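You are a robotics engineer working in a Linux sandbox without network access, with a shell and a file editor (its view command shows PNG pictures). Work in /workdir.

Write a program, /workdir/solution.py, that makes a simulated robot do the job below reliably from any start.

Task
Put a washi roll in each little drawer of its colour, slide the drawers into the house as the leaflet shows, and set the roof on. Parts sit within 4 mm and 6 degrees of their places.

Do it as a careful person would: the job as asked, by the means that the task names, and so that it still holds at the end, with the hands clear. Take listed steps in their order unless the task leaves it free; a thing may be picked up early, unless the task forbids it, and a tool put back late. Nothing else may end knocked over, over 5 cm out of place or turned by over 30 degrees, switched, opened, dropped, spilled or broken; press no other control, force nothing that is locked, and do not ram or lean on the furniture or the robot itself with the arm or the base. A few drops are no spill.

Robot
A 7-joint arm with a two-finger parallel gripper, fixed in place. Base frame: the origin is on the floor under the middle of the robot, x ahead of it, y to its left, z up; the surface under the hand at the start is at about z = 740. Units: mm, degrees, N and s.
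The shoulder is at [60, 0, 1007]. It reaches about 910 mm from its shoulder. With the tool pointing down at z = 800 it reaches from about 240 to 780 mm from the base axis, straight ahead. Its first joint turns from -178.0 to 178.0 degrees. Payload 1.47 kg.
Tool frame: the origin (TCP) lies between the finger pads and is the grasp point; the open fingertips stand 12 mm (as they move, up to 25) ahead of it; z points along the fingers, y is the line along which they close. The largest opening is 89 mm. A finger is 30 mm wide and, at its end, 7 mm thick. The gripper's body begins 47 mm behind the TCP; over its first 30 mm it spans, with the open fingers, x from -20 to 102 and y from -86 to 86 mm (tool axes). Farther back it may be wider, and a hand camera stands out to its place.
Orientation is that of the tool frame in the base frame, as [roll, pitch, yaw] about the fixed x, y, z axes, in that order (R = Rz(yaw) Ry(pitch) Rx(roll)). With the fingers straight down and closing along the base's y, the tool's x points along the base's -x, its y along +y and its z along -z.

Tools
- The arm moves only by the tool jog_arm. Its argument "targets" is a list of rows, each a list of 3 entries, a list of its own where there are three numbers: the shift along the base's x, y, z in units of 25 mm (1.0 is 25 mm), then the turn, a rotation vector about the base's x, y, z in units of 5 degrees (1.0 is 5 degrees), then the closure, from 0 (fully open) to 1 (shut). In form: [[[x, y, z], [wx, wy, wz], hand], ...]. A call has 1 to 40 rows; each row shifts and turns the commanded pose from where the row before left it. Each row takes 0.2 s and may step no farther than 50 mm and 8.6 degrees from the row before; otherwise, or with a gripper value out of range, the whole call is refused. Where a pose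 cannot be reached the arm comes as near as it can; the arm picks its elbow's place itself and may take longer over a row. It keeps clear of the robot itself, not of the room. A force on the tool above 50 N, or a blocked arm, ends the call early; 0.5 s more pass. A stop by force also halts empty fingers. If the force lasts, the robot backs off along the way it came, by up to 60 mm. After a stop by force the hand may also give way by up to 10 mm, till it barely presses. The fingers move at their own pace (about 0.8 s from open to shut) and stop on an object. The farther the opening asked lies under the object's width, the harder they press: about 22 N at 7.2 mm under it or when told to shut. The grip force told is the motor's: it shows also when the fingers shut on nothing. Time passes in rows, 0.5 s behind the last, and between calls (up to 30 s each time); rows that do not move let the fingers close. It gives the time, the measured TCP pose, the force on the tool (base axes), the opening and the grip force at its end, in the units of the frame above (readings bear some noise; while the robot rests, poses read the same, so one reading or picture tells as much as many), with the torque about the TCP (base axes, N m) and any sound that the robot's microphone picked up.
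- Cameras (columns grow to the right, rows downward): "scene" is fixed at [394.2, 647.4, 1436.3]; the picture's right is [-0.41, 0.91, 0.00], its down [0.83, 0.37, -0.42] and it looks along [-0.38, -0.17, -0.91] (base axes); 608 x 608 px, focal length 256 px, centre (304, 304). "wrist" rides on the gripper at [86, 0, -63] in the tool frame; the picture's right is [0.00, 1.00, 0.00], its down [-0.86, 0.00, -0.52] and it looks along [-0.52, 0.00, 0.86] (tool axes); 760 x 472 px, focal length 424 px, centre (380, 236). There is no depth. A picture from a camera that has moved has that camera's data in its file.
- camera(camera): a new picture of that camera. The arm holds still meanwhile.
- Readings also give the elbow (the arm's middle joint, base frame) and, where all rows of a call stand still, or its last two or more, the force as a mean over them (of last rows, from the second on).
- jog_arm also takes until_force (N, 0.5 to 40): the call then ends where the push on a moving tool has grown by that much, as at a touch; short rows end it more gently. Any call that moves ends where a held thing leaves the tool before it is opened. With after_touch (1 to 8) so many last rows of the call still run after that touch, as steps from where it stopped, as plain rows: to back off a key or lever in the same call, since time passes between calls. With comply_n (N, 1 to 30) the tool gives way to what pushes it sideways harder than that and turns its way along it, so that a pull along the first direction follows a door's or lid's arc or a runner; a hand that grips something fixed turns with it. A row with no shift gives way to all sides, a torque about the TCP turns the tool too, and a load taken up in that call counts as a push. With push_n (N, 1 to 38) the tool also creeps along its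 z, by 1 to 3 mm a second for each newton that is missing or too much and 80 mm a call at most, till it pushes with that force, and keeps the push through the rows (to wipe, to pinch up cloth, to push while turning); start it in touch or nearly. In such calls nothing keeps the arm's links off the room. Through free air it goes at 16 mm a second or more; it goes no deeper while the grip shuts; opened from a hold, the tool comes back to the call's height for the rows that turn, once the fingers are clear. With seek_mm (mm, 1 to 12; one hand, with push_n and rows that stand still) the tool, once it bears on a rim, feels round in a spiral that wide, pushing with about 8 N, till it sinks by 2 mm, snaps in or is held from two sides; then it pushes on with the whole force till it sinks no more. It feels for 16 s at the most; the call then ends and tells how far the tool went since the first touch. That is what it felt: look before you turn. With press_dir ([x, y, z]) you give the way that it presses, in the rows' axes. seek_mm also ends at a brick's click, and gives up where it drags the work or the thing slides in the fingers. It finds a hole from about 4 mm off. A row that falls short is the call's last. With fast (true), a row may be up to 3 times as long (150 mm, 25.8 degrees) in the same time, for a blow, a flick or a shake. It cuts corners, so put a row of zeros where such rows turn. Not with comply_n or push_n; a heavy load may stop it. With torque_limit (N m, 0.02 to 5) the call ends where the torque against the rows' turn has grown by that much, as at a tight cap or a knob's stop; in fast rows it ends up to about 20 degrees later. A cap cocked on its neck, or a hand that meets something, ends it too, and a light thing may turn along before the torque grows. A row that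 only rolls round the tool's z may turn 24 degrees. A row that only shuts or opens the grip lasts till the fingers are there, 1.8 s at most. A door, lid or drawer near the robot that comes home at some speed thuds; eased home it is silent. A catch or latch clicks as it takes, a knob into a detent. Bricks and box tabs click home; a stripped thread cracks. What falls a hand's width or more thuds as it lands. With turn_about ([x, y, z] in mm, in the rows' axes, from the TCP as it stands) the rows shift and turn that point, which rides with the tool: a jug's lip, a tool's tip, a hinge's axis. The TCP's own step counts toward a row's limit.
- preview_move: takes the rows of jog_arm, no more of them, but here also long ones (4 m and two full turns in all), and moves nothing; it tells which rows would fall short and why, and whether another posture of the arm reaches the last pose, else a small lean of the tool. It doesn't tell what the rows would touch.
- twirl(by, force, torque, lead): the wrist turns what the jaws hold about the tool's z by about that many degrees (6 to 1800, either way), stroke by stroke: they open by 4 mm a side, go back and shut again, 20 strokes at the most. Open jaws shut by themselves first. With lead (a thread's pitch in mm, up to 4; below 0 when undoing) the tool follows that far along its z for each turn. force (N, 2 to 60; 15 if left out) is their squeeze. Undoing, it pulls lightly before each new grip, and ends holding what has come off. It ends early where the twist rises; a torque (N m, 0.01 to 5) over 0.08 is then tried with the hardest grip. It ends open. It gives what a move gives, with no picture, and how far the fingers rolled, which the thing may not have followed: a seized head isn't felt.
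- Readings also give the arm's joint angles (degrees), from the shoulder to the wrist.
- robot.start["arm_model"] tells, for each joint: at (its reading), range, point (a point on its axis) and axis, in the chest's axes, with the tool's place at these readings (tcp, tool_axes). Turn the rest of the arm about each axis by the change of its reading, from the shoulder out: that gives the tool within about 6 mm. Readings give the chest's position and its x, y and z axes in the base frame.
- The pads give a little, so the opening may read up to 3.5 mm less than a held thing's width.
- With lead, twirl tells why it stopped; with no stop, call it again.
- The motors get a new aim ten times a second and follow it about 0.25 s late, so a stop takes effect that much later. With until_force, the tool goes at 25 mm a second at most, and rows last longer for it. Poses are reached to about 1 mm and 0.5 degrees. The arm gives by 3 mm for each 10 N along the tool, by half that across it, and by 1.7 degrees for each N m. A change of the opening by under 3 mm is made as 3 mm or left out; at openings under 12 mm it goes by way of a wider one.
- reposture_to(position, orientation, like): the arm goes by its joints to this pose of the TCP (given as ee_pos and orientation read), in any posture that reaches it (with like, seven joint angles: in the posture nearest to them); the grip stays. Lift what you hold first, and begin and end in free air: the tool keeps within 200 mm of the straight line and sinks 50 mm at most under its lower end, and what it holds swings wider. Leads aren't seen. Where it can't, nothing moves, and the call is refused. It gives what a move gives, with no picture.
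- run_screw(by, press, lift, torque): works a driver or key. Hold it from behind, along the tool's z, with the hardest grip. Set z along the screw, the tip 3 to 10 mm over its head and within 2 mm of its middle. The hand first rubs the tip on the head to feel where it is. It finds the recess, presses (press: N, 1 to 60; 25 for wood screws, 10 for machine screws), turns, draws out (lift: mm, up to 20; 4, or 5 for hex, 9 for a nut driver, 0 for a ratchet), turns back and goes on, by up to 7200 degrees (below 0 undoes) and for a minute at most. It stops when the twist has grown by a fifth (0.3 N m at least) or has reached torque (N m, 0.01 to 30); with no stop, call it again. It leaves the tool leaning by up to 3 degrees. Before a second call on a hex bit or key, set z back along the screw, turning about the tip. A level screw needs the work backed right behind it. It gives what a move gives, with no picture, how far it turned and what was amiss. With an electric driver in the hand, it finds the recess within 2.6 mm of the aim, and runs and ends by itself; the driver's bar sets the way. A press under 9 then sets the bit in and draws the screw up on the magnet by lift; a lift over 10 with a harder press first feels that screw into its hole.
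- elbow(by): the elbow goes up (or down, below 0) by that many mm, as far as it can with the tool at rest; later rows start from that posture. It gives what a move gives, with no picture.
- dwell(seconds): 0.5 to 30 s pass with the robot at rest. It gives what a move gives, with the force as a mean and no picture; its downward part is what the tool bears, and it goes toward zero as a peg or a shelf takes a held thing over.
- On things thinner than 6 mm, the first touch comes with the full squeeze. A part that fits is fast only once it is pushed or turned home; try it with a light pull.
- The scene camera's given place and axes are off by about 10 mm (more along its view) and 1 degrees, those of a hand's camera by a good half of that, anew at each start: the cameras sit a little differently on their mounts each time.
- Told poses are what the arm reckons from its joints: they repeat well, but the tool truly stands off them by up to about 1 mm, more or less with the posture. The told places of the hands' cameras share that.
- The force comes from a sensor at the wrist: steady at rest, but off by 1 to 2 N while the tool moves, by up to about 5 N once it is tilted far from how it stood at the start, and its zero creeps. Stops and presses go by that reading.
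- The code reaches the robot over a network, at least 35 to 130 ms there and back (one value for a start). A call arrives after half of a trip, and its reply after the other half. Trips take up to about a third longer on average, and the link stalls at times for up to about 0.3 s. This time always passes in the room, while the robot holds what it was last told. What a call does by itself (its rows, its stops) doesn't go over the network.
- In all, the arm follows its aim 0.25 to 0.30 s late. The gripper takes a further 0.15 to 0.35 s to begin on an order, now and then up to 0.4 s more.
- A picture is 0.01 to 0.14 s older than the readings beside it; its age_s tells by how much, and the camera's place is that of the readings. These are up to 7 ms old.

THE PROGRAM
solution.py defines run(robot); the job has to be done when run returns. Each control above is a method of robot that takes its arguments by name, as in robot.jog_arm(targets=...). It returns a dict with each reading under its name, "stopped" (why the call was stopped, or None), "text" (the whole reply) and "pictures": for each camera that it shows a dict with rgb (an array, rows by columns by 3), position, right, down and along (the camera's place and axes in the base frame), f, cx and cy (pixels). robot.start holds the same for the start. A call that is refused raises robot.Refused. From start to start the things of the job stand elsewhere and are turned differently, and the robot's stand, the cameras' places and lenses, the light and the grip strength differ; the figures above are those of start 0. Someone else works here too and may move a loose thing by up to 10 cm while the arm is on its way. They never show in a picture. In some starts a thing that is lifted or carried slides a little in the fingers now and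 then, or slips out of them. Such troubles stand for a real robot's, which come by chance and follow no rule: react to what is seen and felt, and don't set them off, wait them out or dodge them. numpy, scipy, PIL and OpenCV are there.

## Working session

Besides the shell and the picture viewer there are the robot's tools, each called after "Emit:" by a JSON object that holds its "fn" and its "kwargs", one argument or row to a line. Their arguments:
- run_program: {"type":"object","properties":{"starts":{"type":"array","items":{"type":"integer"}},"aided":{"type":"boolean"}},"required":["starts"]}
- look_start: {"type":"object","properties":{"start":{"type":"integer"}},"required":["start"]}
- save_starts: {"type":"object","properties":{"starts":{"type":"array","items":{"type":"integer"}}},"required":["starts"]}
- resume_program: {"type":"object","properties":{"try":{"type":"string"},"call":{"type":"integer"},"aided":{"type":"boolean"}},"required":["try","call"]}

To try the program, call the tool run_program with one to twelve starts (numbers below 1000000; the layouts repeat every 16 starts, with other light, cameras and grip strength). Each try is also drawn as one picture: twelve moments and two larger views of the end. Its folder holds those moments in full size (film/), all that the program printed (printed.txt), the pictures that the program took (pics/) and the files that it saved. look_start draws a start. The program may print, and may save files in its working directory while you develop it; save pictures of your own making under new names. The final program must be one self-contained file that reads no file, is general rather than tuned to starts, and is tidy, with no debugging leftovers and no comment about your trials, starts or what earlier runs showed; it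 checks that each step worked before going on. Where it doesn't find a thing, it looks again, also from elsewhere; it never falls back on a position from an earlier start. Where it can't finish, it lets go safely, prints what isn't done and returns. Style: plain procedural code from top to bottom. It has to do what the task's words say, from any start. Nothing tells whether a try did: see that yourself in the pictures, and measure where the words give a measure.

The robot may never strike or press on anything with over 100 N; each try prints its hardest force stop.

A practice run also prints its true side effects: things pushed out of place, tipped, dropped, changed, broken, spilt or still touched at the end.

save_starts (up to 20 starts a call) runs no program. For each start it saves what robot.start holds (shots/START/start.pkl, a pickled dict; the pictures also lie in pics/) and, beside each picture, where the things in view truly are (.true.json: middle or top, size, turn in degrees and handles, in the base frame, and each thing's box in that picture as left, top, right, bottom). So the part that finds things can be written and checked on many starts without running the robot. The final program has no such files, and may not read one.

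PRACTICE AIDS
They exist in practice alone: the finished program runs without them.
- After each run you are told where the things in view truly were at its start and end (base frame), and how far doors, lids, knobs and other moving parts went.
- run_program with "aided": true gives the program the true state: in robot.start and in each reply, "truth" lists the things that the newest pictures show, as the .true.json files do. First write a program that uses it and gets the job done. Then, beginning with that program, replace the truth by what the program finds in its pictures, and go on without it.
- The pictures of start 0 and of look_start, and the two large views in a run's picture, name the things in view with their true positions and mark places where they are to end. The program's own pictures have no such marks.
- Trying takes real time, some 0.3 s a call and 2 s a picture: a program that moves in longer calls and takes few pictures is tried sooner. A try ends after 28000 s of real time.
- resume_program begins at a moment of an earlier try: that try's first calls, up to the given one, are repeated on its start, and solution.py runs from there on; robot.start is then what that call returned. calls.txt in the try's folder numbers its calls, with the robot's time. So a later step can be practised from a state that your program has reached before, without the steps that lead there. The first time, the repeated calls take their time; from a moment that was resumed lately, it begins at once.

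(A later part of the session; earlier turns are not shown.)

```bash
cd /workdir/dev; ls; cat build.sh; wc -l p*.py; cat p6_hand.py
```

```text
b_block.py
b_drop.py
b_rep.py
b_roof.py
b_shift.py
base.py
build.sh
c1.py
d1.py
data.py
dbg.py
e1.py
ed.py
edit1.py
f1.py
g.py
g1.py
h.py
he1.pkl
he9.pkl
j.py
lay.py
lay2.py
layouts.pkl
lint.py
m0.txt
m1.py
m1.txt
m2.py
m2.txt
m3.py
m3.txt
m4.py
m5.py
m_scene0.png
m_scene1.png
m_scene2.png
m_scene3.png
m_wrist0.png
m_wrist1.png
meas.py
mk.py
mock.py
mont.py
mounts.pkl
mplot.py
o_002_wrist.png
o_004_wrist.png
o_006_wrist.png
o_009_wrist.png
o_011_wrist.png
o_013_wrist.png
o_014_wrist.png
o_016_wrist.png
o_018_wrist.png
o_020_wrist.png
o_024_wrist.png
o_026_wrist.png
o_029_wrist.png
o_031_wrist.png
o_034_wrist.png
old
old2
old3
old4
old5
p1_geo.py
p2_fit.py
p3_find.py
p4_move.py
p5_look.py
p6_hand.py
p7_job.py
q1.py
q10.py
q2.py
q3.py
q4.py
q5.py
q6.py
q7.py
q8.py
q9.py
r1.py
s1.py
s2.py
s3.py
sol.py
t.png
t1.png
t1.py
t10.py
t11.py
t12.py
t13.py
t2.png
t2.py
t3.py
t4.py
t5.py
t6.py
t7.py
t8.py
t9.py
tile.py
v.py
vis.py
why.py
x1.pkl
x_arm.py
x_entry.py
x_grip.py
x_q.py
x_res.py
#!/bin/bash
cd /workdir/dev; cat p[0-9]_*.py > sol.py
if [ "$1" = dbg ]; then cat sol.py $2 dbg.py > ../solution.py; fi
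if [ "$1" = final ]; then cp sol.py ../solution.py; fi
python lint.py
  215 p1_geo.py
  155 p2_fit.py
  262 p3_find.py
  297 p4_move.py
  122 p5_look.py
  197 p6_hand.py
  404 p7_job.py
 1652 total
# ---------------------------------------------------------------- taking things and putting them down

HOVER = 65.0
# How far under and over a thing's width the fingers are set, to hold it and to let it go.
SQUEEZE = {"roll": 8, "drawer": 3.5, "roof": 5, "house": 3.5}
RELEASE = {"roll": 8, "drawer": 5, "roof": 8}
# How far a fit may shift and turn a thing in the fingers.
HELD = {"roll": (1.5, 1.5, 1.5, 4, 4, 0.01), "drawer": (0.5, 0.5, 0.5, 1, 0.5, 0.5), "roof": (1.5, 1, 1.5, 1, 2, 1)}


def grasp_at(point, yaw, pitch, width, cost=0.0, slide=0.0, askew=0.0):
    """A grasp, with the fingertips' edge through the point of the thing: the tool's pose in the
    thing's frame, and the thing's in the tool's once the fingers have squared it up."""
    tool, square = (shift(point) @ pointing_down(yaw, pitch) @ turn(a * X) @ shift(slide, 0, -tips_ahead(width))
                    for a in (askew, 0))
    return {"tool": tool, "seat": inv(square), "width": width, "cost": cost + abs(pitch) / 8 + abs(askew) / 2,
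            "span": width / np.cos(np.radians(askew)) + abs(askew) / 2}


ROLL_GRASPS = [grasp_at(7.5 * Z, yaw, pitch, 30, slide=slide) for yaw in range(0, 360, 15)
               for pitch, slide in ((0, 0), (12, 0), (-12, 0), (24, 5), (-24, -5), (34, 8))]
FRONT_GRASPS = [grasp_at((0, -22, 10), -90, pitch, 42, cost) for pitch, cost in ((-15, -4), (-8, -1.5), (0, 0))]
DRAWER_GRASPS = [grasp_at((x, y, 10 + abs(pitch) / 8), yaw + end, pitch, width, cost)
                 for x, y, yaw, width, cost in ((0, 0, 90, 42, 0), (0, -18, 90, 42, 1), (0, 18, 90, 42, 1),
                                                (-22.5, 0, 0, 50, 4), (22.5, 0, 0, 50, 4))
                 for end in (0, 180) for pitch in (0, 12, -12, 24)]
ROOF_GRASPS = [grasp_at(22 * Z, yaw, pitch, 57.2, askew=askew) for yaw in (0, 180)
               for pitch in (0, 10, -10, 20, -20, 30) for askew in (0, 5, -5, 10, -10, 15, -15)]
HOUSE_GRASPS = [grasp_at(83 * Z, yaw, pitch, 52.4) for yaw in (0, 180) for pitch in (0, 12, -12)]
GRASPS = {"roll": ROLL_GRASPS, "drawer": DRAWER_GRASPS, "roof": ROOF_GRASPS}


def awkwardness(rig, tool, opening, *left_out):
    """How ill the hand would stand at this pose and above it; infinite if it can't."""
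    reach = min(reach_left(tool), reach_left(raised(tool, HOVER)))
    lean = lean_of(tool @ DOWN)
    if reach < 2 or lean > 42:
        return np.inf
    free = gap(tool @ hand_boxes(opening), boxes_but(rig["things"], *left_out))
    if free < 1 or gap(tool @ hand_boxes(opening), TABLE_TOP) < 1.5:
        return np.inf
    roll = abs(arm_coordinates(tool)[3])
    return max(8 - free, 0) + lean / 10 + roll / 90 + max(roll - 150, 0) / 10 + max(15 - reach, 0) / 5


def easiest(rig, tools, opening, *left_out):
    """Those of the tool's poses that can be taken, the least awkward first."""
    ranked = sorted((awkwardness(rig, tool, opening, *left_out), k) for k, tool in enumerate(tools))
    return [tools[k] for ill, k in ranked if ill < np.inf]


def with_contents(rig, thing):
    return [thing] + borne_by(rig["things"], thing)


def rank_grasps(rig, thing, grasps, serves, *left_out):
    """The grasps that the hand has room for and that serve the purpose, the best first."""
    ranked, left_out = [], with_contents(rig, thing) + list(left_out)
    for grasp in grasps:
        ill, opening = min((awkwardness(rig, thing["pose"] @ grasp["tool"], grasp["span"] + spare, *left_out) + cost,
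                            grasp["span"] + spare) for spare, cost in ((14, 0), (8, 1.5), (5, 4)))
        if ill < np.inf:
            ranked.append(dict(grasp, cost=grasp["cost"] + ill, opening=opening))
    return list(itertools.islice((g for g in sorted(ranked, key=lambda g: g["cost"]) if serves(g["seat"])), 8))


def has_moved(thing, pose, by):
    return (thing["pose"] is None or norm(middle(thing) - middle(dict(thing, pose=pose))) > by
            or norm(turn_of(inv(pose) @ thing["pose"])) > 2 * by)


def let_go(rig, thing):
    """Opens the fingers a little and counts the thing as loose where it is."""
    attach(thing, None, thing["pose"])
    thing["distance"] = np.inf
    set_fingers(rig, rig["width"] + RELEASE[thing["kind"]])


def check_hold(rig, thing):
    """Takes a picture and measures in it how the held thing sits in the fingers.
    A drawer gives in the grip, so its model is narrowed to the opening."""
    view, spread = take_view(rig), np.array(HELD[thing["kind"]])
    squeezed = thing["kind"] == "drawer" and rig["width"] == 42
    squeeze = np.diag([min(rig["reply"]["opening"], 42) / 42 if squeezed else 1, 1, 1, 1])
    model = dict(thing, pose=thing["pose"] @ squeeze)
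    held = fit(view, model, NO_BOXES, spread)
    if held["support"] < 0.8:
        tool = rig["hand"]["pose"] @ shift(0, 0, 15)
        trials = [fit(view, dict(model, pose=tool @ turn(angle * Y) @ inv(tool) @ model["pose"]), NO_BOXES, 4 * spread)
                  for angle in (-12, -9, -6, -3, 3, 6, 9, 12)]
        trials.append(fit(view, model, NO_BOXES, 6 * spread, (24, 18, 12, 9, 7, 5, 3, 2, 1.5)))
        slid = max(trials, key=lambda trial: trial["support"])
        held = slid if slid["support"] > held["support"] + 0.03 else held
    require(held["support"] > 0.5, f"the {name_of(thing)} doesn't sit right in the fingers")
    attach(thing, rig["hand"], held["pose"] @ inv(squeeze))
    follow(rig["things"])
    update_things(view, rig["things"])
    return view


def grip(rig, thing, grasps, serves):
    """Closes the fingers on the thing, checking on the way down that it still lies there."""
    contents = len(with_contents(rig, thing))
    ranked = rank_grasps(rig, thing, grasps, serves)
    straighten(rig, 50)
    number = travel(rig, *[raised(thing["pose"] @ grasp["tool"], HOVER) for grasp in ranked], down=HOVER)
    require(number is not None, f"the {name_of(thing)} can't be taken as it lies", thing)
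    grasp = ranked[number]
    set_fingers(rig, grasp["opening"])
    for height in (30 if thing["kind"] in ("roll", "drawer") else HOVER, 0):
        planned = thing["pose"]
        look(rig)
        require(thing["seen"] and not has_moved(thing, planned, 8), f"the {name_of(thing)} isn't where it was")
        require(len(with_contents(rig, thing)) == contents, f"the {name_of(thing)} doesn't hold what it should")
        tool = thing["pose"] @ grasp["tool"]
        require(room(rig, tool, grasp["opening"], *with_contents(rig, thing)) > 0,
                f"something is in the way of the {name_of(thing)}", thing)
        require(glide(rig, raised(tool, height), step=10, until_force=6),
                f"the fingers can't get down to the {name_of(thing)}", thing)
    rig["width"] = grasp["width"]
    set_fingers(rig, grasp["width"] - SQUEEZE[thing["kind"]])
    require(gripping(rig) and abs(rig["reply"]["opening"] - grasp["width"] + 1) < 3,
            f"the fingers missed the {name_of(thing)}")
    return grasp


def pick(rig, thing, grasps, serves):
    """Takes the thing, lifts it and measures how it sits."""
    grasp = grip(rig, thing, grasps, serves)
    attach(thing, rig["hand"], rig["hand"]["pose"] @ (grasp["seat"] if thing["kind"] == "roof" else
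                                                     inv(rig["hand"]["pose"]) @ thing["pose"]))
    glide(rig, raised(rig["hand"]["pose"], 38), step=12)
    check_hold(rig, thing)


def loose(rig, kind):
    return [thing for thing in rig["things"] if thing["kind"] == kind and thing["parent"] is None]


def forecourt(rig):
    """The space in front of the house that the hand needs to bring the drawers in."""
    return rig["house"]["pose"] @ box(-100, 100, -125, HOUSE_FACE, 0, HOUSE_TOP)[None]


def free_places(rig, thing):
    """Poses on the table, the nearest first, where the thing would stand free and handy."""
    moved = with_contents(rig, thing)
    taken = np.concatenate([boxes_but(rig["things"], *moved), forecourt(rig)])
    places = sorted(rig["places"], key=lambda place: norm(place - thing["pose"][:3, 3]) + abs(radius(place) - 500)
                    + 20 * max(bearing(place) - 100, 0))
    poses = (shift(place) @ turn((bearing(place) + yaw) * Z) for place in places for yaw in (0, 45, 135, 180))
    free = (pose for pose in poses if gap(boxes_of(thing, pose), taken) > 24)
    if thing["kind"] == "drawer":
        free = (pose for pose in free if awkwardness(rig, pose @ FRONT_GRASPS[0]["tool"], 56, *moved) < 5)
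    return list(itertools.islice(free, 16))


def put_down(rig, thing):
    """Sets the held thing on a free place or, if none can be reached, straight down."""
    opening = rig["width"] + RELEASE[thing["kind"]]
    for _ in range(3):
        poses = free_places(rig, thing) if look_for(rig, rig["house"]) else []
        tools = easiest(rig, [pose @ inv(thing["seat"]) for pose in poses], opening, *with_contents(rig, thing))
        number = travel(rig, *[raised(tool, 40) for tool in tools], down=40)
        if number is None:
            break
        look(rig)
        if room(rig, raised(tools[number], 10), opening) > 0:
            break
    glide(rig, raised(rig["hand"]["pose"], TABLE - thing["pose"][2, 3]), step=8, until_force=3)
    let_go(rig, thing)
    glide(rig, raised(rig["hand"]["pose"], 50))
    look(rig)
    if not thing["seen"] and thing["pose"] is not None:
        lose(thing, rig["things"])


def make_room(rig, wanted, blockers=()):
    """Moves one thing to a free place: a blocker, or else a wanted thing or a neighbour of one."""
    apart = [(min(gap(boxes_of(thing), boxes_of(one)) for one in wanted), thing)
             for kind in GRASPS for thing in loose(rig, kind)]
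    near = [thing for room_left, thing in sorted(apart, key=lambda pair: pair[0]) if room_left < 45]
    for thing in sorted(list(blockers) + near, key=lambda t: t["moves"]):
        rig["places"] = [place for place in rig["places"] if norm(place - thing["pose"][:3, 3]) > 45]
        places = free_places(rig, thing)

        def serves(seat):
            return easiest(rig, [pose @ inv(seat) for pose in places], 60, *with_contents(rig, thing))

        if thing["moves"] < 3 and rank_grasps(rig, thing, GRASPS[thing["kind"]], serves):
            pick(rig, thing, GRASPS[thing["kind"]], serves)
            thing.update(moves=thing["moves"] + 1, faults=0)
            put_down(rig, thing)
            return
    require(False, f"there is no way to get at the {name_of(wanted[0])}")
```

```bash
cd /workdir/dev; cat p7_job.py
```

```text
# ---------------------------------------------------------------- rolls into drawers

def drop_poses(rig, drawer, seat):
    """Tool poses that hold a roll over the drawer's middle, with the fingers just above its rim."""
    height = 24 - at(inv(seat), oblong(15, 24, tips_ahead(30)))[:, 2].min()
    floor = drawer["pose"] @ shift(0, 0, 2)
    poses = [raised(floor @ turn(yaw * Z) @ inv(seat), height - 2) for yaw in range(0, 360, 20)]
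    return easiest(rig, poses, 38, drawer, *borne_by(rig["things"], rig["hand"]))


def nearest_turn(rig, tools):
    return min(tools, key=lambda tool: norm(turn_of(inv(rig["hand"]["pose"]) @ tool)))


def fill(rig, drawer, roll):
    """Puts the roll into the drawer."""
    pick(rig, roll, ROLL_GRASPS, lambda seat: drop_poses(rig, drawer, seat))
    for _ in range(4):
        find(rig, drawer)
        planned = drawer["pose"]
        require(travel(rig, *[raised(tool, 40) for tool in drop_poses(rig, drawer, roll["seat"])], down=40) is not None,
                f"the {name_of(drawer)} can't be reached with its roll", drawer)
        check_hold(rig, roll)
        if drawer["seen"] and not has_moved(drawer, planned, 8) and (tools := drop_poses(rig, drawer, roll["seat"])):
            break
    else:
        require(False, f"the {name_of(drawer)} doesn't show where it should")
    require(glide(rig, nearest_turn(rig, tools), step=10, until_force=6), "the roll met something above its drawer")
    let_go(rig, roll)
    attach(roll, drawer, drawer["pose"] @ shift(0, 0, 2))
    glide(rig, raised(rig["hand"]["pose"], 50))
    look(rig)
    if not roll["seen"] and roll["parent"] is drawer:
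        lose(roll, rig["things"])
    require(roll["seen"], f"the {name_of(roll)} doesn't show in its drawer")


def empty_drawers(rig):
    return [thing for thing in rig["things"] if thing["kind"] == "drawer"
            and not any(roll["colour"] == thing["colour"] for roll in borne_by(rig["things"], thing))]


def fill_next(rig):
    """Fills the drawer that has the shortest way from a roll of its colour."""
    pairs = [(drawer, roll) for drawer in empty_drawers(rig) for roll in loose(rig, "roll")
             if roll["colour"] == drawer["colour"] and not borne_by(rig["things"], drawer)]
    require(pairs, "a roll lies in a drawer of another colour")
    pairs.sort(key=lambda pair: norm(middle(pair[0]) - middle(pair[1])) + 300 * (pair[0]["faults"] + pair[1]["faults"]))
    for drawer, roll in pairs:
        if rank_grasps(rig, roll, ROLL_GRASPS, lambda seat: drop_poses(rig, drawer, seat)):
            fill(rig, drawer, roll)
            return
    drawer, roll = pairs[0]
    make_room(rig, [drawer if rank_grasps(rig, roll, ROLL_GRASPS, lambda seat: True) else roll])


# ---------------------------------------------------------------- drawers into the house

AT_THE_DOOR = (-8, 2, 8)  # depth, clearance and tilt, as for entering()
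DEPTH = 20.0  # how far in a drawer is brought while it is held
FLUSH = 2.2  # how far a drawer that is home may stand out


def sill_of(rig, cell):
    """The frame at the middle of a cell's sill, with y into the house."""
    return rig["house"]["pose"] @ shift((cell[1] - 1) * CELL_PITCH[0], HOUSE_FACE, CELL_FLOOR + cell[0] * CELL_PITCH[1])


def entering(depth, clear=0.0, tilt=0.0):
    """A drawer's pose in a sill's frame: it is this deep inside and this far clear of the sill and
    of one wall, and it is tilted so that the lower corner by that wall leads."""
    slant = turn(0.6 * tilt * Z) @ turn(tilt * X)
    return shift(21 - 0.7 * clear, min(depth, 0), clear) @ slant @ shift(-21, max(depth, 0) - 25, 0)


def can_enter(rig, drawer, cell, seat):
    """Whether there is reach and room to bring the drawer into the cell when it is held so."""
    left_out = with_contents(rig, drawer)
    others = boxes_but(rig["things"], *left_out, *with_contents(rig, rig["house"]))
    poses = [sill_of(rig, cell) @ entering(*stage) for stage in (AT_THE_DOOR, (2, 0, 8), (-20,), (DEPTH,))]
    return all(awkwardness(rig, pose @ inv(seat), 47, *left_out) < np.inf and gap(boxes_of(drawer, pose), others) > 4
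               for pose in poses)


def cells_in_reach(rig, pose):
    """Whether a drawer could be brought into each open cell if the house stood so, with no parts in the way."""
    house = dict(rig["house"], pose=pose)
    bare = dict(rig, house=house, things=[rig["leaflet"], house])
    return all(any(can_enter(bare, {"kind": "drawer"}, cell, grasp["seat"]) for grasp in FRONT_GRASPS)
               for cell in rig["pattern"] if cell not in rig["cells"])


def shift_house(rig):
    """Draws the house over the table, by as little as will do, to where the arm can get at its cells."""
    house, here = rig["house"], rig["house"]["pose"]
    others = boxes_but(rig["things"], *with_contents(rig, house))
    steps = range(-105, 106, 15)
    moves = sorted(itertools.product(steps, steps, (0, 10, -10, 20, -20)),
                   key=lambda move: norm(np.multiply(move, (1, 1, 1.5))))
    poses = (shift(x, y, 0) @ here @ turn(yaw * Z) for x, y, yaw in moves)
    handy = (pose for pose in poses if over_table(rig, pose[:3, 3], 30)
             and cells_in_reach(rig, pose @ shift(0, -15, 0)) and cells_in_reach(rig, pose)
             and all(gap(boxes_of(house, on), others) > 4 for on in straight(here, pose, 15)))
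    goal = next(itertools.islice(handy, 5 * house["moves"], None), None)
    if goal is None:
        make_room(rig, [house])
        return
    grip(rig, house, HOUSE_GRASPS, lambda seat: easiest(rig, [goal @ inv(seat)], 62, *with_contents(rig, house)))
    house["moves"] += 1
    house["faults"] = 0
    seat = inv(rig["hand"]["pose"]) @ house["pose"]
    glide(rig, raised(goal @ inv(seat), 1), step=4, until_force=7)
    set_fingers(rig, rig["width"] + 9)
    house.update(pose=raised(rig["hand"]["pose"] @ seat, -1), distance=np.inf)
    glide(rig, raised(rig["hand"]["pose"], 50))
    face_cell(rig, (1, 1), 250)


def measure_house(rig, view):
    """Fits the house to a picture that shows a part of it; false if it doesn't fit."""
    house = rig["house"]
    if house["pose"] is None:
        return False
    fitted = max((fit(view, house, boxes_but(rig["things"], house), SPREAD["house"], (*wide, 7, 5, 3, 2, 1.5))
                  for wide in ((), (16, 12, 9))), key=lambda t: t["support"])
    if fitted["support"] > 0.55:
        house["pose"] = fitted["pose"]
        follow(rig["things"])
    return fitted["support"] > 0.55


def house_stands(rig, within):
    """Takes a picture; false if it doesn't show the house within so many mm of where it was."""
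    house, planned, load = rig["house"], rig["house"]["pose"], load_of(rig)
    rig["view"] = check_hold(rig, load) if load else look(rig)
    if measure_house(rig, rig["view"]):
        return not has_moved(house, planned, within)
    if house["pose"] is not None:
        lose(house, rig["things"])
    return False


def approach(rig, drawer, cell):
    """Brings the held drawer before its cell. It hides the house there, so that is measured from above first."""
    house = rig["house"]
    find(rig, house)
    side = cell[1] - 1 or np.sign(at(inv(house["pose"]), middle(drawer))[0])
    lookouts = [house["pose"] @ shift(x, HOUSE_FACE - 45, z) @ inv(drawer["seat"])
                for x, z in ((70 * side, 85), (-70 * side, 85), (0, 115))]
    require(can_enter(rig, drawer, cell, drawer["seat"]) and travel(rig, *lookouts) is not None,
            "the house can't be reached with the drawer", house)
    if not house_stands(rig, 8) or not can_enter(rig, drawer, cell, drawer["seat"]):
        return False
    door = sill_of(rig, cell) @ entering(*AT_THE_DOOR) @ inv(drawer["seat"])
    above = raised(door, (rig["hand"]["pose"] - door)[2, 3])
    require((glide(rig, above) or travel(rig, above) is not None) and glide(rig, door, step=10, until_force=6),
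            "the drawer can't be brought before its cell", house)
    check_hold(rig, drawer)
    return house["pose"] is not None


def enter(rig, drawer, cell):
    """Sets the drawer's leading corner on the sill and slides it in, bearing lightly on the cell's
    floor: against the ceiling it would lift the house. False if it is drawn back instead."""
    sill, zero = sill_of(rig, cell), np.array(rig["reply"]["mean force"])

    def move(*stages, step=3):
        glide(rig, *[sill @ entering(*stage) @ inv(drawer["seat"]) for stage in stages], step=step)
        return rig["reply"]["mean force"] - zero

    def depth_past(frame):
        return at(inv(frame), middle(drawer))[1] + 25

    depth, touched = 0, False
    if norm(move((-3, 2, 8), (2, 2, 8))) < 0.7:
        for _ in range(4):
            sill = raised(sill, -0.6)
            if touched := move((2, 0, 8))[2] > 0.45:
                break
    if touched:
        sill = raised(sill, at(inv(sill) @ drawer["pose"], [21, 23, 0])[2] - 0.4)
        borne = move((7, 0, 5), (13, 0, 0))[2]
        for goes_left in (2, 1, 0):
            depth = depth_past(sill_of(rig, cell)) if measure_house(rig, take_view(rig)) else depth
            if depth < 5 or depth > DEPTH - 2.5 or not goes_left:
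                break
            sill = sill @ shift(0, depth_past(sill) - depth, -0.7 if borne < -0.3 else 0.5 if borne > 2 else 0)
            borne = move((depth + 0.5,), (DEPTH,))[2]
    return depth > 11 or move((-14, 0.5, 2), step=5)[2] < -0.8


def slide_in(rig, drawer, cell):
    """Brings the drawer part way into the cell and lets it go there."""
    house = rig["house"]
    pick(rig, drawer, FRONT_GRASPS, lambda seat: can_enter(rig, drawer, cell, seat))
    require(any(approach(rig, drawer, cell) and enter(rig, drawer, cell) for _ in range(6)),
            f"the {name_of(drawer)} doesn't go into its cell")
    rig["begun"] = drawer, cell
    let_go(rig, drawer)
    attach(drawer, house, drawer["pose"])
    glide(rig, shift(-32 * house["pose"][:3, 1]) @ rig["hand"]["pose"], step=10)


def stands_out(rig, cell):
    """How far the cell's drawer stands out in the last picture, going by the lower edge of its
    front, or None if it doesn't show."""
    view, depths = rig["view"], np.arange(-3, 45, 0.5)
    strips = [[[[x, -out, side * z] for x in (-18, -15, -12, -9, 9, 12, 15, 18) for z in (0.7, 1.5, 2.5)]
               for out in depths] for side in (1, -1)]
    mask = coloured(view, rig["pattern"][cell]).astype(np.float32)
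    above, below = sample(mask, pixels(view, at(sill_of(rig, cell), strips))).mean(2)
    return depths[np.argmax(above - below)] if max(above - below) > 0.55 else None


def face_cell(rig, cell, distance=210):
    """Takes a picture of the cell from in front and above, and measures the house in it."""
    house = rig["house"]
    for _ in range(3):
        find(rig, house)
        front = at(sill_of(rig, cell), [0, -5, 5])
        poses = [aimed_at(front, yaw_of(house["pose"]) - 90 + aside, pitch, distance)
                 for aside in (0, 20, -20) for pitch in (-12, -6, 0, 6, 12)]
        require(travel(rig, *poses) is not None, "the house's front can't be looked at", house)
        if house_stands(rig, 25):
            return
    require(False, "the house doesn't show where it should")


def push_home(rig, drawer, cell):
    """Pushes the drawer by its knob, with shut fingers, till a picture shows it flush. It droops
    while it stands out, so the fingers rise as they push, or it would jam."""
    house = rig["house"]
    for _ in range(4):
        face_cell(rig, cell)
        out = stands_out(rig, cell)
        if out is None:
            rig["begun"] = None
            if drawer["parent"] is house:
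                lose(drawer, rig["things"])
        require(out is not None, f"the {name_of(drawer)} isn't in its cell")
        attach(drawer, house, sill_of(rig, cell) @ shift(0, 25 - out, 0))
        if out < FLUSH:
            rig["begun"], rig["cells"][cell], house["faults"] = None, drawer, 0
            return
        droop = min(1.3 * (out + 11) / (50 - out) - 0.3, 5.5)
        fingertips = pointing_down(-90) @ shift(15, 0, -tips_ahead(0))
        start, *push = (sill_of(rig, cell) @ shift(0, -11 - y, 6 - z) @ fingertips
                        for y, z in ((out + 6, droop), (out + 1, droop), (0.8 * out, 0), (0.2, 0)))
        set_fingers(rig, 0)
        require(travel(rig, raised(start, 25)) is not None, "there is no room to push the drawer", house)
        if glide(rig, start, step=10, until_force=6):
            glide(rig, *push, step=4, until_force=8)
        attach(drawer, house, sill_of(rig, cell) @ shift(0, 25, 0))
        glide(rig, shift(-12 * house["pose"][:3, 1]) @ rig["hand"]["pose"])
    require(False, f"the {name_of(drawer)} doesn't go home")


def stow_next(rig):
    """Slides a drawer into the lowest row that has an open cell, the nearest drawer first."""
    open_cells = [cell for cell in sorted(rig["pattern"]) if cell not in rig["cells"]]
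    pairs = [(drawer, cell) for cell in open_cells if cell[0] == open_cells[0][0]
             for drawer in loose(rig, "drawer") if drawer["colour"] == rig["pattern"][cell]]
    pairs.sort(key=lambda pair: norm(middle(pair[0]) - forecourt(rig)[0, :3, 3]) + 300 * pair[0]["faults"])
    for drawer, cell in pairs:
        if rank_grasps(rig, drawer, FRONT_GRASPS, lambda seat: can_enter(rig, drawer, cell, seat)):
            slide_in(rig, drawer, cell)
            return
    blockers = [thing for thing in loose(rig, "drawer") + [rig["roof"]] if gap(boxes_of(thing), forecourt(rig)) < 1]
    make_room(rig, [drawer for drawer, _ in pairs], blockers)


def check_cells(rig):
    """Looks whether all drawers are still flush; one that isn't counts as only begun."""
    face_cell(rig, (1, 1), 250)
    for cell in rig["cells"]:
        out = stands_out(rig, cell)
        if out is None or out > FLUSH + 1:
            rig["begun"] = rig["cells"].pop(cell), cell
            require(False, f"the {name_of(rig['begun'][0])} doesn't show flush in its cell")


# ---------------------------------------------------------------- the roof

def roof_poses(rig, seat):
    poses = [rig["house"]["pose"] @ shift(0, 0, HOUSE_TOP) @ turn(yaw * Z) @ inv(seat) for yaw in (0, 180)]
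    return easiest(rig, poses, 66, *with_contents(rig, rig["roof"]))


def lower_roof(rig, place):
    """Lowers the held roof on to its place. Where it lands on the block that its socket should
    take, it is lifted and tried a little to the side; false if it never drops."""
    roof = rig["roof"]
    glide(rig, raised(place, 25) @ inv(roof["seat"]), step=15)
    for r, angle in [(0, 0)] + [(r, angle) for r in (2, 4) for angle in range(90, 450, 120 // r)]:
        check_hold(rig, roof)
        goal = shift(at(turn(angle * Z), r * X)) @ place @ inv(roof["seat"])
        glide(rig, raised(goal, 14), step=5)
        require(not glide(rig, raised(goal, -7), step=2, until_force=8), "there is no house under the roof")
        if (rig["hand"]["pose"] - goal)[2, 3] < 4.8:
            return True
        glide(rig, raised(rig["hand"]["pose"], 7), step=4)
    return False


def set_roof(rig):
    """Sets the roof on. It hides what is under it, so the house is measured from beside it."""
    roof, house = rig["roof"], rig["house"]
    if not rank_grasps(rig, roof, ROOF_GRASPS, lambda seat: roof_poses(rig, seat)):
        make_room(rig, [roof])
        return
    pick(rig, roof, ROOF_GRASPS, lambda seat: roof_poses(rig, seat))
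    for _ in range(4):
        find(rig, house)
        beside = [shift(side * house["pose"][:3, 1] + 30 * Z) @ tool
                  for side in (-115, 115, -85, 85) for tool in roof_poses(rig, roof["seat"])]
        require(travel(rig, *beside) is not None, "the house can't be reached with the roof", house)
        if house_stands(rig, 10) and roof_poses(rig, roof["seat"]):
            break
    else:
        require(False, "the house doesn't show beside the roof")
    require(lower_roof(rig, nearest_turn(rig, roof_poses(rig, roof["seat"])) @ roof["seat"]),
            "the roof doesn't come to sit on the house")
    let_go(rig, roof)
    glide(rig, raised(rig["hand"]["pose"], 70))
    face_cell(rig, (2, 1), 270)
    require(roof["seen"], "the roof doesn't show on the house")
    seat = inv(house["pose"]) @ roof["pose"]
    require(norm(seat[:3, 3] - (HOUSE_TOP - 1.5) * Z) < 4 and lean_of(seat) < 3 and abs(wrap(2 * yaw_of(seat))) < 8,
            "the roof doesn't sit true")
    attach(roof, house, roof["pose"])


# ---------------------------------------------------------------- the job

PATIENCE = 20


def recover(rig):
    """Takes the hand up out of the way, and sets down what it holds."""
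    if load_of(rig) is None and gripping(rig):
        set_fingers(rig, rig["reply"]["opening"] + 9)
    if rig["hand"]["pose"][2, 3] < CRUISE:
        glide(rig, raised(rig["hand"]["pose"], 15 if load_of(rig) else 50), step=12)
    if load_of(rig):
        put_down(rig, load_of(rig))


def take_next_step(rig):
    """Does the one thing that is due as matters stand."""
    lost = [thing for thing in rig["things"] if thing["pose"] is None and thing["parent"] is None]
    awkward = [thing for thing in rig["things"][2:] if thing["faults"] > 1 and thing["parent"] is None]
    if "table" not in rig:
        learn_the_table(rig)
    elif rig["begun"] and rig["house"]["faults"] < 2:
        push_home(rig, *rig["begun"])
    elif lost:
        find(rig, lost[0])
    elif awkward:
        make_room(rig, awkward[:1])
    elif empty_drawers(rig):
        look_at(rig, middle(rig["house"]), 330)
        if all(thing["pose"] is not None for thing in rig["things"]):
            fill_next(rig)
    elif rig["house"]["faults"] > (1 if rig["begun"] else 2) or not cells_in_reach(rig, rig["house"]["pose"]):
        shift_house(rig)
    elif len(rig["cells"]) < 9:
        stow_next(rig)
    else:
        check_cells(rig)
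        if rig["roof"]["pose"] is not None:
            set_roof(rig)


def work(rig):
    """Takes step after step till the roof is on, or till many in a row have brought no progress."""
    best, idle, upset = -np.inf, 0, False
    while rig["roof"]["parent"] is not rig["house"] and idle < PATIENCE:
        try:
            if upset:
                recover(rig)
            take_next_step(rig)
            upset = False
        except Exception as trouble:
            print(f"Trouble: {trouble}.")
            upset = True
        progress = len(rig["cells"]) - len(empty_drawers(rig))
        idle = 0 if progress > best else idle + 1
        best = max(best, progress)


def run(robot):
    things = list_things()
    rig = {"robot": robot, "things": things, "leaflet": things[0], "house": things[1], "roof": things[2], "hand": {},
           "aim": np.eye(4), "closure": 0.0, "mount": np.eye(4), "pattern": None, "cells": {}, "begun": None}
    note(rig, robot.start)
    work(rig)
    if rig["roof"]["parent"] is rig["house"]:
        print("Done: the drawers are filled and in the house, and the roof is on.")
        return
    for _ in range(3):
            recover(rig)
    print(f"Not done: {len(empty_drawers(rig))} drawers lack their rolls, {9 - len(rig['cells'])} aren't in the house,"
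          " and the roof isn't on.")
```

```bash
cd /workdir/dev; cat p1_geo.py p2_fit.py
```

```text
"""Put a washi roll into each drawer, slide the drawers into the house, set the roof on.

Everything is found with the wrist camera, by fitting edge models of the parts to its pictures.
The job goes one step at a time (take_next_step). A step whose check fails is broken off, and the
next one is chosen from what the pictures then show.

Poses are 4 x 4 matrices in the base frame (mm, degrees). A part's origin is the middle of its
foot, and its front faces its own -y. All that is known is kept in one dict, the rig.
"""
import contextlib
import itertools

import cv2
import numpy as np
from numpy.linalg import inv, norm
from scipy.sparse.csgraph import dijkstra
from scipy.spatial import ConvexHull, KDTree
from scipy.spatial.transform import Rotation

TABLE = 740.0
SHOULDER = np.array([60.0, 0.0, 1007.0])
COLOURS = ("teal", "yellow", "pink")
X, Y, Z = np.eye(3)


# ---------------------------------------------------------------- poses

def shift(x, y=None, z=None):
    pose = np.eye(4)
    pose[:3, 3] = x if y is None else (x, y, z)
    return pose


def turn(vector):
    pose = np.eye(4)
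    pose[:3, :3] = Rotation.from_rotvec(vector, degrees=True).as_matrix()
    return pose


def turn_of(pose):
    return Rotation.from_matrix(pose[:3, :3]).as_rotvec(degrees=True)


def raised(pose, height):
    return shift(0, 0, height) @ pose


def at(pose, points):
    return np.asarray(points) @ pose[:3, :3].T + pose[:3, 3]


def wrap(angle):
    return (angle + 180) % 360 - 180


def yaw_of(pose):
    return np.degrees(np.arctan2(pose[1, 0], pose[0, 0]))


def lean_of(pose):
    return np.degrees(np.arccos(np.clip(pose[2, 2], -1, 1)))


def bearing(point):
    """The point's angle round the shoulder, as seen from above."""
    return np.degrees(np.arctan2(point[..., 1] - SHOULDER[1], point[..., 0] - SHOULDER[0]))


def radius(point):
    return norm(point[..., :2] - SHOULDER[:2], axis=-1)


def polar(r, angle, z):
    a = np.radians(angle)
    return np.array([SHOULDER[0] + r * np.cos(a), SHOULDER[1] + r * np.sin(a), z])


def pointing_down(yaw, pitch=0.0):
    """Tool turn with the camera's side towards yaw and the fingers swung that way by pitch."""
    return turn(yaw * Z) @ turn(180 * X) @ turn(pitch * Y)


# ---------------------------------------------------------------- models of the parts

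# Colour changes are weights on the logarithms of red, green and blue.
BRIGHT = np.array([0.33, 0.33, 0.33])
NONE = np.zeros(3)
TINT = {"teal": np.array([-1.0, 0.5, 0.5]), "yellow": np.array([0.4, 0.6, -1.0]),
        "pink": np.array([0.6, -1.0, 0.4]), "red": np.array([1.0, -0.7, -0.3]),
        "cream": np.array([-0.4, 0.3, 0.6])}
CELL_PITCH = (45.2, 25.2)
CELL_FLOOR = 14.0
HOUSE_FACE = -26.2
HOUSE_TOP = 89.6
SHEET = shift(0, 0, 7) @ turn(60 * X)  # the leaflet's sheet on its stand


def edge(a, b, face, other, outline, inner, step):
    """Rows of: point, direction into its face, the normals of that face and of the one beyond,
    and the colour change expected towards the face at an outline and within the part."""
    a, b = np.array(a, float), np.array(b, float)
    count = max(1, round(norm(b - a) / step))
    inward = np.cross(face, b - a) / norm(b - a)
    margin = 0.25 if count > 1 else 0
    return [[a + (b - a) * (k + 0.5 + margin) / (count + 2 * margin), inward, face, other, outline, inner]
            for k in range(count)]


def marking(corners, face, change, step):
    """The border of a patch on a face; the corners run anticlockwise round it."""
    return [row for a, b in zip(corners, np.roll(corners, -1, 0))
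            for row in edge(a, b, face, face, NONE, change, step)]


def prism(corners, height, top, side, step, rim=BRIGHT):
    """The edges of an upright convex prism."""
    rows, up = [], height * Z
    sides = np.roll(corners, -1, 0) - corners
    out = np.cross(sides, Z) / norm(sides, axis=1, keepdims=True)
    for i, (a, b) in enumerate(zip(corners, corners + sides)):
        rows += edge(a + up, b + up, Z, out[i], top, rim, step)
        rows += edge(b + up, a + up, out[i], Z, side, NONE, step)
        rows += edge(a, b, out[i], -Z, side, NONE, step)
        rows += edge(a + up, a, out[i], out[i - 1], side, NONE, step)
        rows += edge(b, b + up, out[i], out[(i + 1) % len(out)], side, NONE, step)
    return rows


def oblong(x, y, z):
    return np.array([[-x, -y, z], [x, -y, z], [x, y, z], [-x, y, z]], float)


def circle(r, z):
    a = np.arange(32) * np.pi / 16
    return np.column_stack([np.cos(a), np.sin(a), 0 * a]) * r / np.cos(np.pi / 32) + z * Z


def drawer_edges(colour):
    tint = TINT[colour]
    return prism(oblong(21, 25, 0), 22, tint, tint, 3) + marking(oblong(19, 23, 22), Z, -BRIGHT, 3)


def core_edges(colour):
    """The white ring that a roll's core shows on top."""
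    return marking(circle(10.5, 15), Z, BRIGHT - TINT[colour], 3) + marking(circle(8.8, 15), Z, -BRIGHT, 3)


def roll_edges(colour):
    return prism(circle(15, 0), 15, TINT[colour], TINT[colour], 3) + core_edges(colour)


def house_edges():
    rows = prism(oblong(68.8, 26.2, CELL_FLOOR), HOUSE_TOP - CELL_FLOOR, TINT["cream"], NONE, 4)
    for a, b in zip(oblong(68.8, 26.2, 0), np.roll(oblong(68.8, 26.2, 0), -1, 0)):
        out = np.cross(b - a, Z) / norm(b - a)
        rows += edge(a, b, out, -Z, TINT["red"], NONE, 4)
        if out[1] > -0.5:
            rows += edge(b + CELL_FLOOR * Z, a + CELL_FLOOR * Z, out, out, NONE, TINT["red"], 4)
    for row, column in itertools.product(range(3), range(3)):
        cell = shift((column - 1) * CELL_PITCH[0], HOUSE_FACE, CELL_FLOOR + row * CELL_PITCH[1] + 11.6)
        corners = at(cell @ turn(90 * X), oblong(21.6, 11.6, 0))
        for a, b in zip(corners[1:], np.roll(corners, -1, 0)[1:]):
            rows += edge(a, b, -Y, -Y, NONE, -BRIGHT, 3)
    return rows


def roof_edges():
    rows = []
    corners = [[76.8, -28.6, 0], [76.8, 28.6, 0], [0, 28.6, 51.5], [0, -28.6, 51.5]]
    for end in (np.eye(4), turn(180 * Z)):
        eave, far_eave, far_ridge, ridge = at(end, corners)
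        slope, back_slope, gable = at(end, [[0.557, 0, 0.83], [-0.557, 0, 0.83], -Y])
        for a, b, other, inner in ((eave, far_eave, -Z, NONE), (far_eave, far_ridge, -gable, TINT["red"]),
                                   (far_ridge, ridge, back_slope, NONE), (ridge, eave, gable, TINT["red"])):
            rows += edge(a, b, slope, other, TINT["red"], inner, 4)
    return rows


def leaflet_edges():
    corners, face = at(SHEET @ shift(0, 148.5, 0), oblong(210, 148.5, 0)), SHEET[:3, 2]
    return [row for a, b in zip(corners, np.roll(corners, -1, 0))
            for row in edge(a, b, face, -face, TINT["cream"], NONE, 12)]


def box(x0, x1, y0, y1, z0, z1):
    """A box as the matrix that maps the cube from -1 to 1 onto it."""
    low, high = np.array([x0, y0, z0]), np.array([x1, y1, z1])
    return shift((low + high) / 2) @ np.diag([*((high - low) / 2), 1])


EDGES = {("house", "cream"): house_edges(), ("roof", "red"): roof_edges(), ("leaflet", "cream"): leaflet_edges(),
         **{(kind, colour): edges(colour) for colour in COLOURS
            for kind, edges in (("drawer", drawer_edges), ("roll", roll_edges), ("core", core_edges))}}
EDGES = {name: np.array(rows) for name, rows in EDGES.items()}
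BOXES = {"drawer": np.array([box(-21, 21, -25, 25, 0, 22), box(-5.5, 5.5, -36, -25, 5.5, 16.5)]),
         "roll": np.array([turn(a * Z) @ box(-14.5, 14.5, -4, 4, 0, 15) for a in (0, 45, 90, 135)]),
         "house": np.array([box(-68.8, 68.8, -26.2, 26.2, 0, HOUSE_TOP), box(-44, 44, -23.5, 23.5, HOUSE_TOP, 97.7)]),
         "roof": np.array([turn(a * Z) @ shift(0, 0, 51.5) @ turn(33.85 * Y) @ box(0, 92, -28.6, 28.6, -4, -0.5)
                           for a in (0, 180)] + [box(-36, 36, -28.6, 28.6, 0, 26)]),
         "leaflet": np.array([SHEET @ box(-210, 210, 0, 297, -6, 0), box(-210, 210, 0, 195, 0, 4)])}
NO_BOXES = BOXES["core"] = np.zeros((0, 4, 4))
WALLS = np.array([turn(a * Z) @ wall for a in (0, 180)
                  for wall in (box(19, 21, -25, 25, 0, 22), box(-21, 21, 23, 25, 0, 22))])
MIDDLE = {"drawer": 11 * Z, "roll": 7.5 * Z, "core": 15 * Z, "house": 50 * Z, "roof": 22 * Z,
          "leaflet": at(SHEET, 148 * Y)}


def middle(thing):
    return at(thing["pose"], MIDDLE[thing["kind"]])


def boxes_of(thing, pose=None):
    return (thing["pose"] if pose is None else pose) @ BOXES[thing["kind"]]


# ---------------------------------------------------------------- fitting models to pictures

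def camera_pose(picture):
    pose = shift(picture["position"])
    axes = np.column_stack([picture["right"], picture["down"], picture["along"]])
    pose[:3, :3] = Rotation.from_matrix(axes).as_matrix()
    return pose


def make_view(picture, told, mount, fingers):
    """A picture with its camera's pose and the boxes of the fingers in front of it."""
    rgb = cv2.GaussianBlur(picture["rgb"].astype(np.float32), (0, 0), 0.7)
    return {"rgb": rgb, "log": np.log(rgb + 12), "told": told, "pose": told @ mount, "fingers": fingers,
            "f": picture["f"], "centre": np.array([picture["cx"], picture["cy"]]) - 0.5}


def in_picture(view, uv):
    return (np.abs(uv - view["centre"]) < view["centre"] - 3).all(-1)


def pixels(view, points):
    """Where points of the base frame lie in the picture."""
    q = at(inv(view["pose"]), points)
    return np.where(q[..., 2:] > 20, view["centre"] + view["f"] * q[..., :2] / np.maximum(q[..., 2:], 20), -99.0)


def sample(image, uv):
    """The image's values at the pixels uv (any shape), zero outside it."""
    flat = np.zeros(((uv[..., 0].size // 512 + 1) * 512, 2), np.float32)
    flat[:uv[..., 0].size] = uv.reshape(-1, 2)
    values = cv2.remap(image, flat.reshape(-1, 512, 2), None, cv2.INTER_LINEAR)
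    return values.reshape(len(flat), -1)[:uv[..., 0].size].reshape(uv.shape[:-1] + image.shape[2:])


def in_sight(view, points, boxes):
    """Which points show in the picture, hidden neither by the fingers nor by these boxes."""
    shown = in_picture(view, pixels(view, points))
    if not shown.any():
        return shown
    for unit in inv(np.concatenate([boxes, view["fingers"]])):
        start = at(unit, points)
        ray = at(unit, view["pose"][:3, 3]) - start + 1e-9
        size = 1 - 0.2 * norm(unit[:3, :3], axis=1)
        enter, leave = np.sort([(-size - start) / ray, (size - start) / ray], axis=0)
        shown &= np.minimum(leave.min(1), 1) < np.maximum(enter.max(1), 0)
    return shown


def facing_edges(view, thing):
    """The thing's edge points on faces that the camera sees, and the colour change due at each."""
    rows = EDGES[thing["kind"], thing["colour"]]
    to_eye = at(inv(thing["pose"]), view["pose"][:3, 3]) - rows[:, 0]
    to_eye /= norm(to_eye, axis=1, keepdims=True)
    change = np.where(((to_eye * rows[:, 3]).sum(1) < 0)[:, None], rows[:, 4], rows[:, 5])
    keep = ((to_eye * rows[:, 2]).sum(1) > 0.05) & change.any(1)
    return rows[keep], change[keep]


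def match_edges(view, thing, others, reach):
    """Pairs the thing's visible edge points with the picture's edges within reach (pixels).
    Gives the points, their normals in the picture, how far off the edge is, and which have one."""
    pose = thing["pose"]
    rows, change = facing_edges(view, thing)
    keep = in_sight(view, at(pose, rows[:, 0]), np.concatenate([boxes_of(thing), others]))
    rows, change = rows[keep], change[keep]
    points = at(pose, rows[:, 0])
    uv = pixels(view, points)
    along = pixels(view, at(pose, rows[:, 0] + np.cross(rows[:, 1], rows[:, 2]))) - uv
    along /= norm(along, axis=1, keepdims=True) + 1e-9
    across = along[:, ::-1] * (1, -1)
    steps = np.arange(-reach - 1, reach + 1.1, 0.5)
    lines = uv[:, None] + steps[:, None] * across[:, None]
    profile = np.mean([sample(view["rgb"], lines + k * along[:, None]) for k in (-1, 0, 1)], axis=0)
    slope = norm(profile[:, 2:] - profile[:, :-2], axis=2)
    key = (np.log(profile + 12) * change[:, None]).sum(2)
    key, steps = (key[:, 2:] - key[:, :-2])[:, 1:-1], steps[2:-2]
    before, here, after = slope[:, :-2], slope[:, 1:-1], slope[:, 2:]
    peak = (here > before) & (here >= after) & (here > 1.5 + 0.02 * profile[:, 2:-2].mean(2)) & (key > 0.015)
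    merit = np.where(peak, np.sqrt(np.abs(key)) * np.exp(-(steps / reach) ** 2), 0)
    best = np.arange(len(points)), merit.argmax(1)
    bend = np.minimum(before[best] - 2 * here[best] + after[best], -1e-6)
    return points, across, steps[best[1]] + 0.25 * (before[best] - after[best]) / bend, merit.any(1)


def pixel_rates(view, points, across):
    """How fast the points move along their normals in the picture as they move in the base frame."""
    q = at(inv(view["pose"]), points)
    rates = np.column_stack([across, -(across * q[:, :2]).sum(1) / q[:, 2]]) * view["f"] / q[:, 2:]
    return rates @ view["pose"][:3, :3].T


def pose_rates(frame, points, rates):
    """The same for a shift and a turn of the points about this frame, in its axes."""
    rates = rates @ frame[:3, :3]
    return np.column_stack([rates, np.radians(np.cross(at(inv(frame), points), rates))])


def robust_step(rates, offsets, blur, strayed, spread, reach):
    """A least-squares step that discounts stray edges and is held by what is known beforehand."""
    step, stiffness = np.zeros(len(spread)), 1 / np.square(spread)
    for _ in range(4):
        weight = 1 / (1 + ((offsets - rates @ step) / (0.25 * reach)) ** 2) / (0.4 * blur) ** 2
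        step = np.linalg.solve(rates.T * weight @ rates + np.diag(stiffness),
                               rates.T @ (weight * offsets) - stiffness * strayed)
    return step


def support(view, thing, others):
    """The share of the thing's visible edge points that lie on the picture's edges, and the share
    of its edge points that are visible."""
    offsets, found = match_edges(view, thing, others, 2)[2:]
    return (np.sum(found / (1 + (offsets / 0.9) ** 4)) / max(len(found), 25),
            len(found) / max(len(facing_edges(view, thing)[0]), 1))


def fit(view, thing, others, spread, reaches=(7, 5, 3, 2, 1.5)):
    """The thing, moved till its edges lie on the picture's; spread tells how far each of its six
    coordinates may be off."""
    centre = shift(MIDDLE[thing["kind"]])
    fitted, strayed = dict(thing), np.zeros(6)
    for reach in reaches:
        points, across, offsets, found = match_edges(view, fitted, others, reach)
        rates = pose_rates(fitted["pose"] @ centre, points, pixel_rates(view, points, across))
        step = robust_step(rates[found], offsets[found], reach, strayed, spread, reach)
        fitted["pose"] = fitted["pose"] @ centre @ shift(step[:3]) @ turn(step[3:]) @ inv(centre)
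        strayed += step
    fitted["support"], fitted["shown"] = support(view, fitted, others)
    return fitted


def fit_mount(views, house, mount):
    """The camera's offset from its told place that makes all views agree on one house.
    Each view may also be off a little by itself, as the arm is in each posture. Gives the offset,
    the house's pose and each view's support."""
    house, slips = dict(house), np.zeros((len(views), 3))
    spread = np.r_[30, 30, 1.5, 0.05, 0.05, 10, 10, 10, 10, 1.5, 1.5, 1.5, np.full(slips.size, 0.15)]
    strayed = np.r_[np.zeros(6), mount[:3, 3], turn_of(mount), slips.ravel()]
    for reach in (36, 30, 24, 20, 16, 12, 9, 7, 5, 4, 3, 2, 1.5, 1.5):
        all_rates, all_offsets = [], []
        for view, own in zip(views, np.eye(len(views))):
            view = dict(view, pose=shift(own @ slips) @ view["told"] @ mount)
            points, across, offsets, found = match_edges(view, house, NO_BOXES, reach)
            rates = pixel_rates(view, points, across)
            all_rates.append(np.hstack([pose_rates(house["pose"], points, rates),
                                        -pose_rates(view["pose"], points, rates), -np.kron(own, rates)])[found])
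            all_offsets.append(offsets[found])
        step = robust_step(np.vstack(all_rates), np.concatenate(all_offsets), reach, strayed, spread, reach)
        house["pose"] = house["pose"] @ shift(step[:3]) @ turn(step[3:6])
        mount = mount @ shift(step[6:9]) @ turn(step[9:12])
        slips += step[12:].reshape(-1, 3)
        strayed += step
    return mount, house["pose"], [support(dict(view, pose=shift(slip) @ view["told"] @ mount), house, NO_BOXES)[0]
                                  for view, slip in zip(views, slips)]
```

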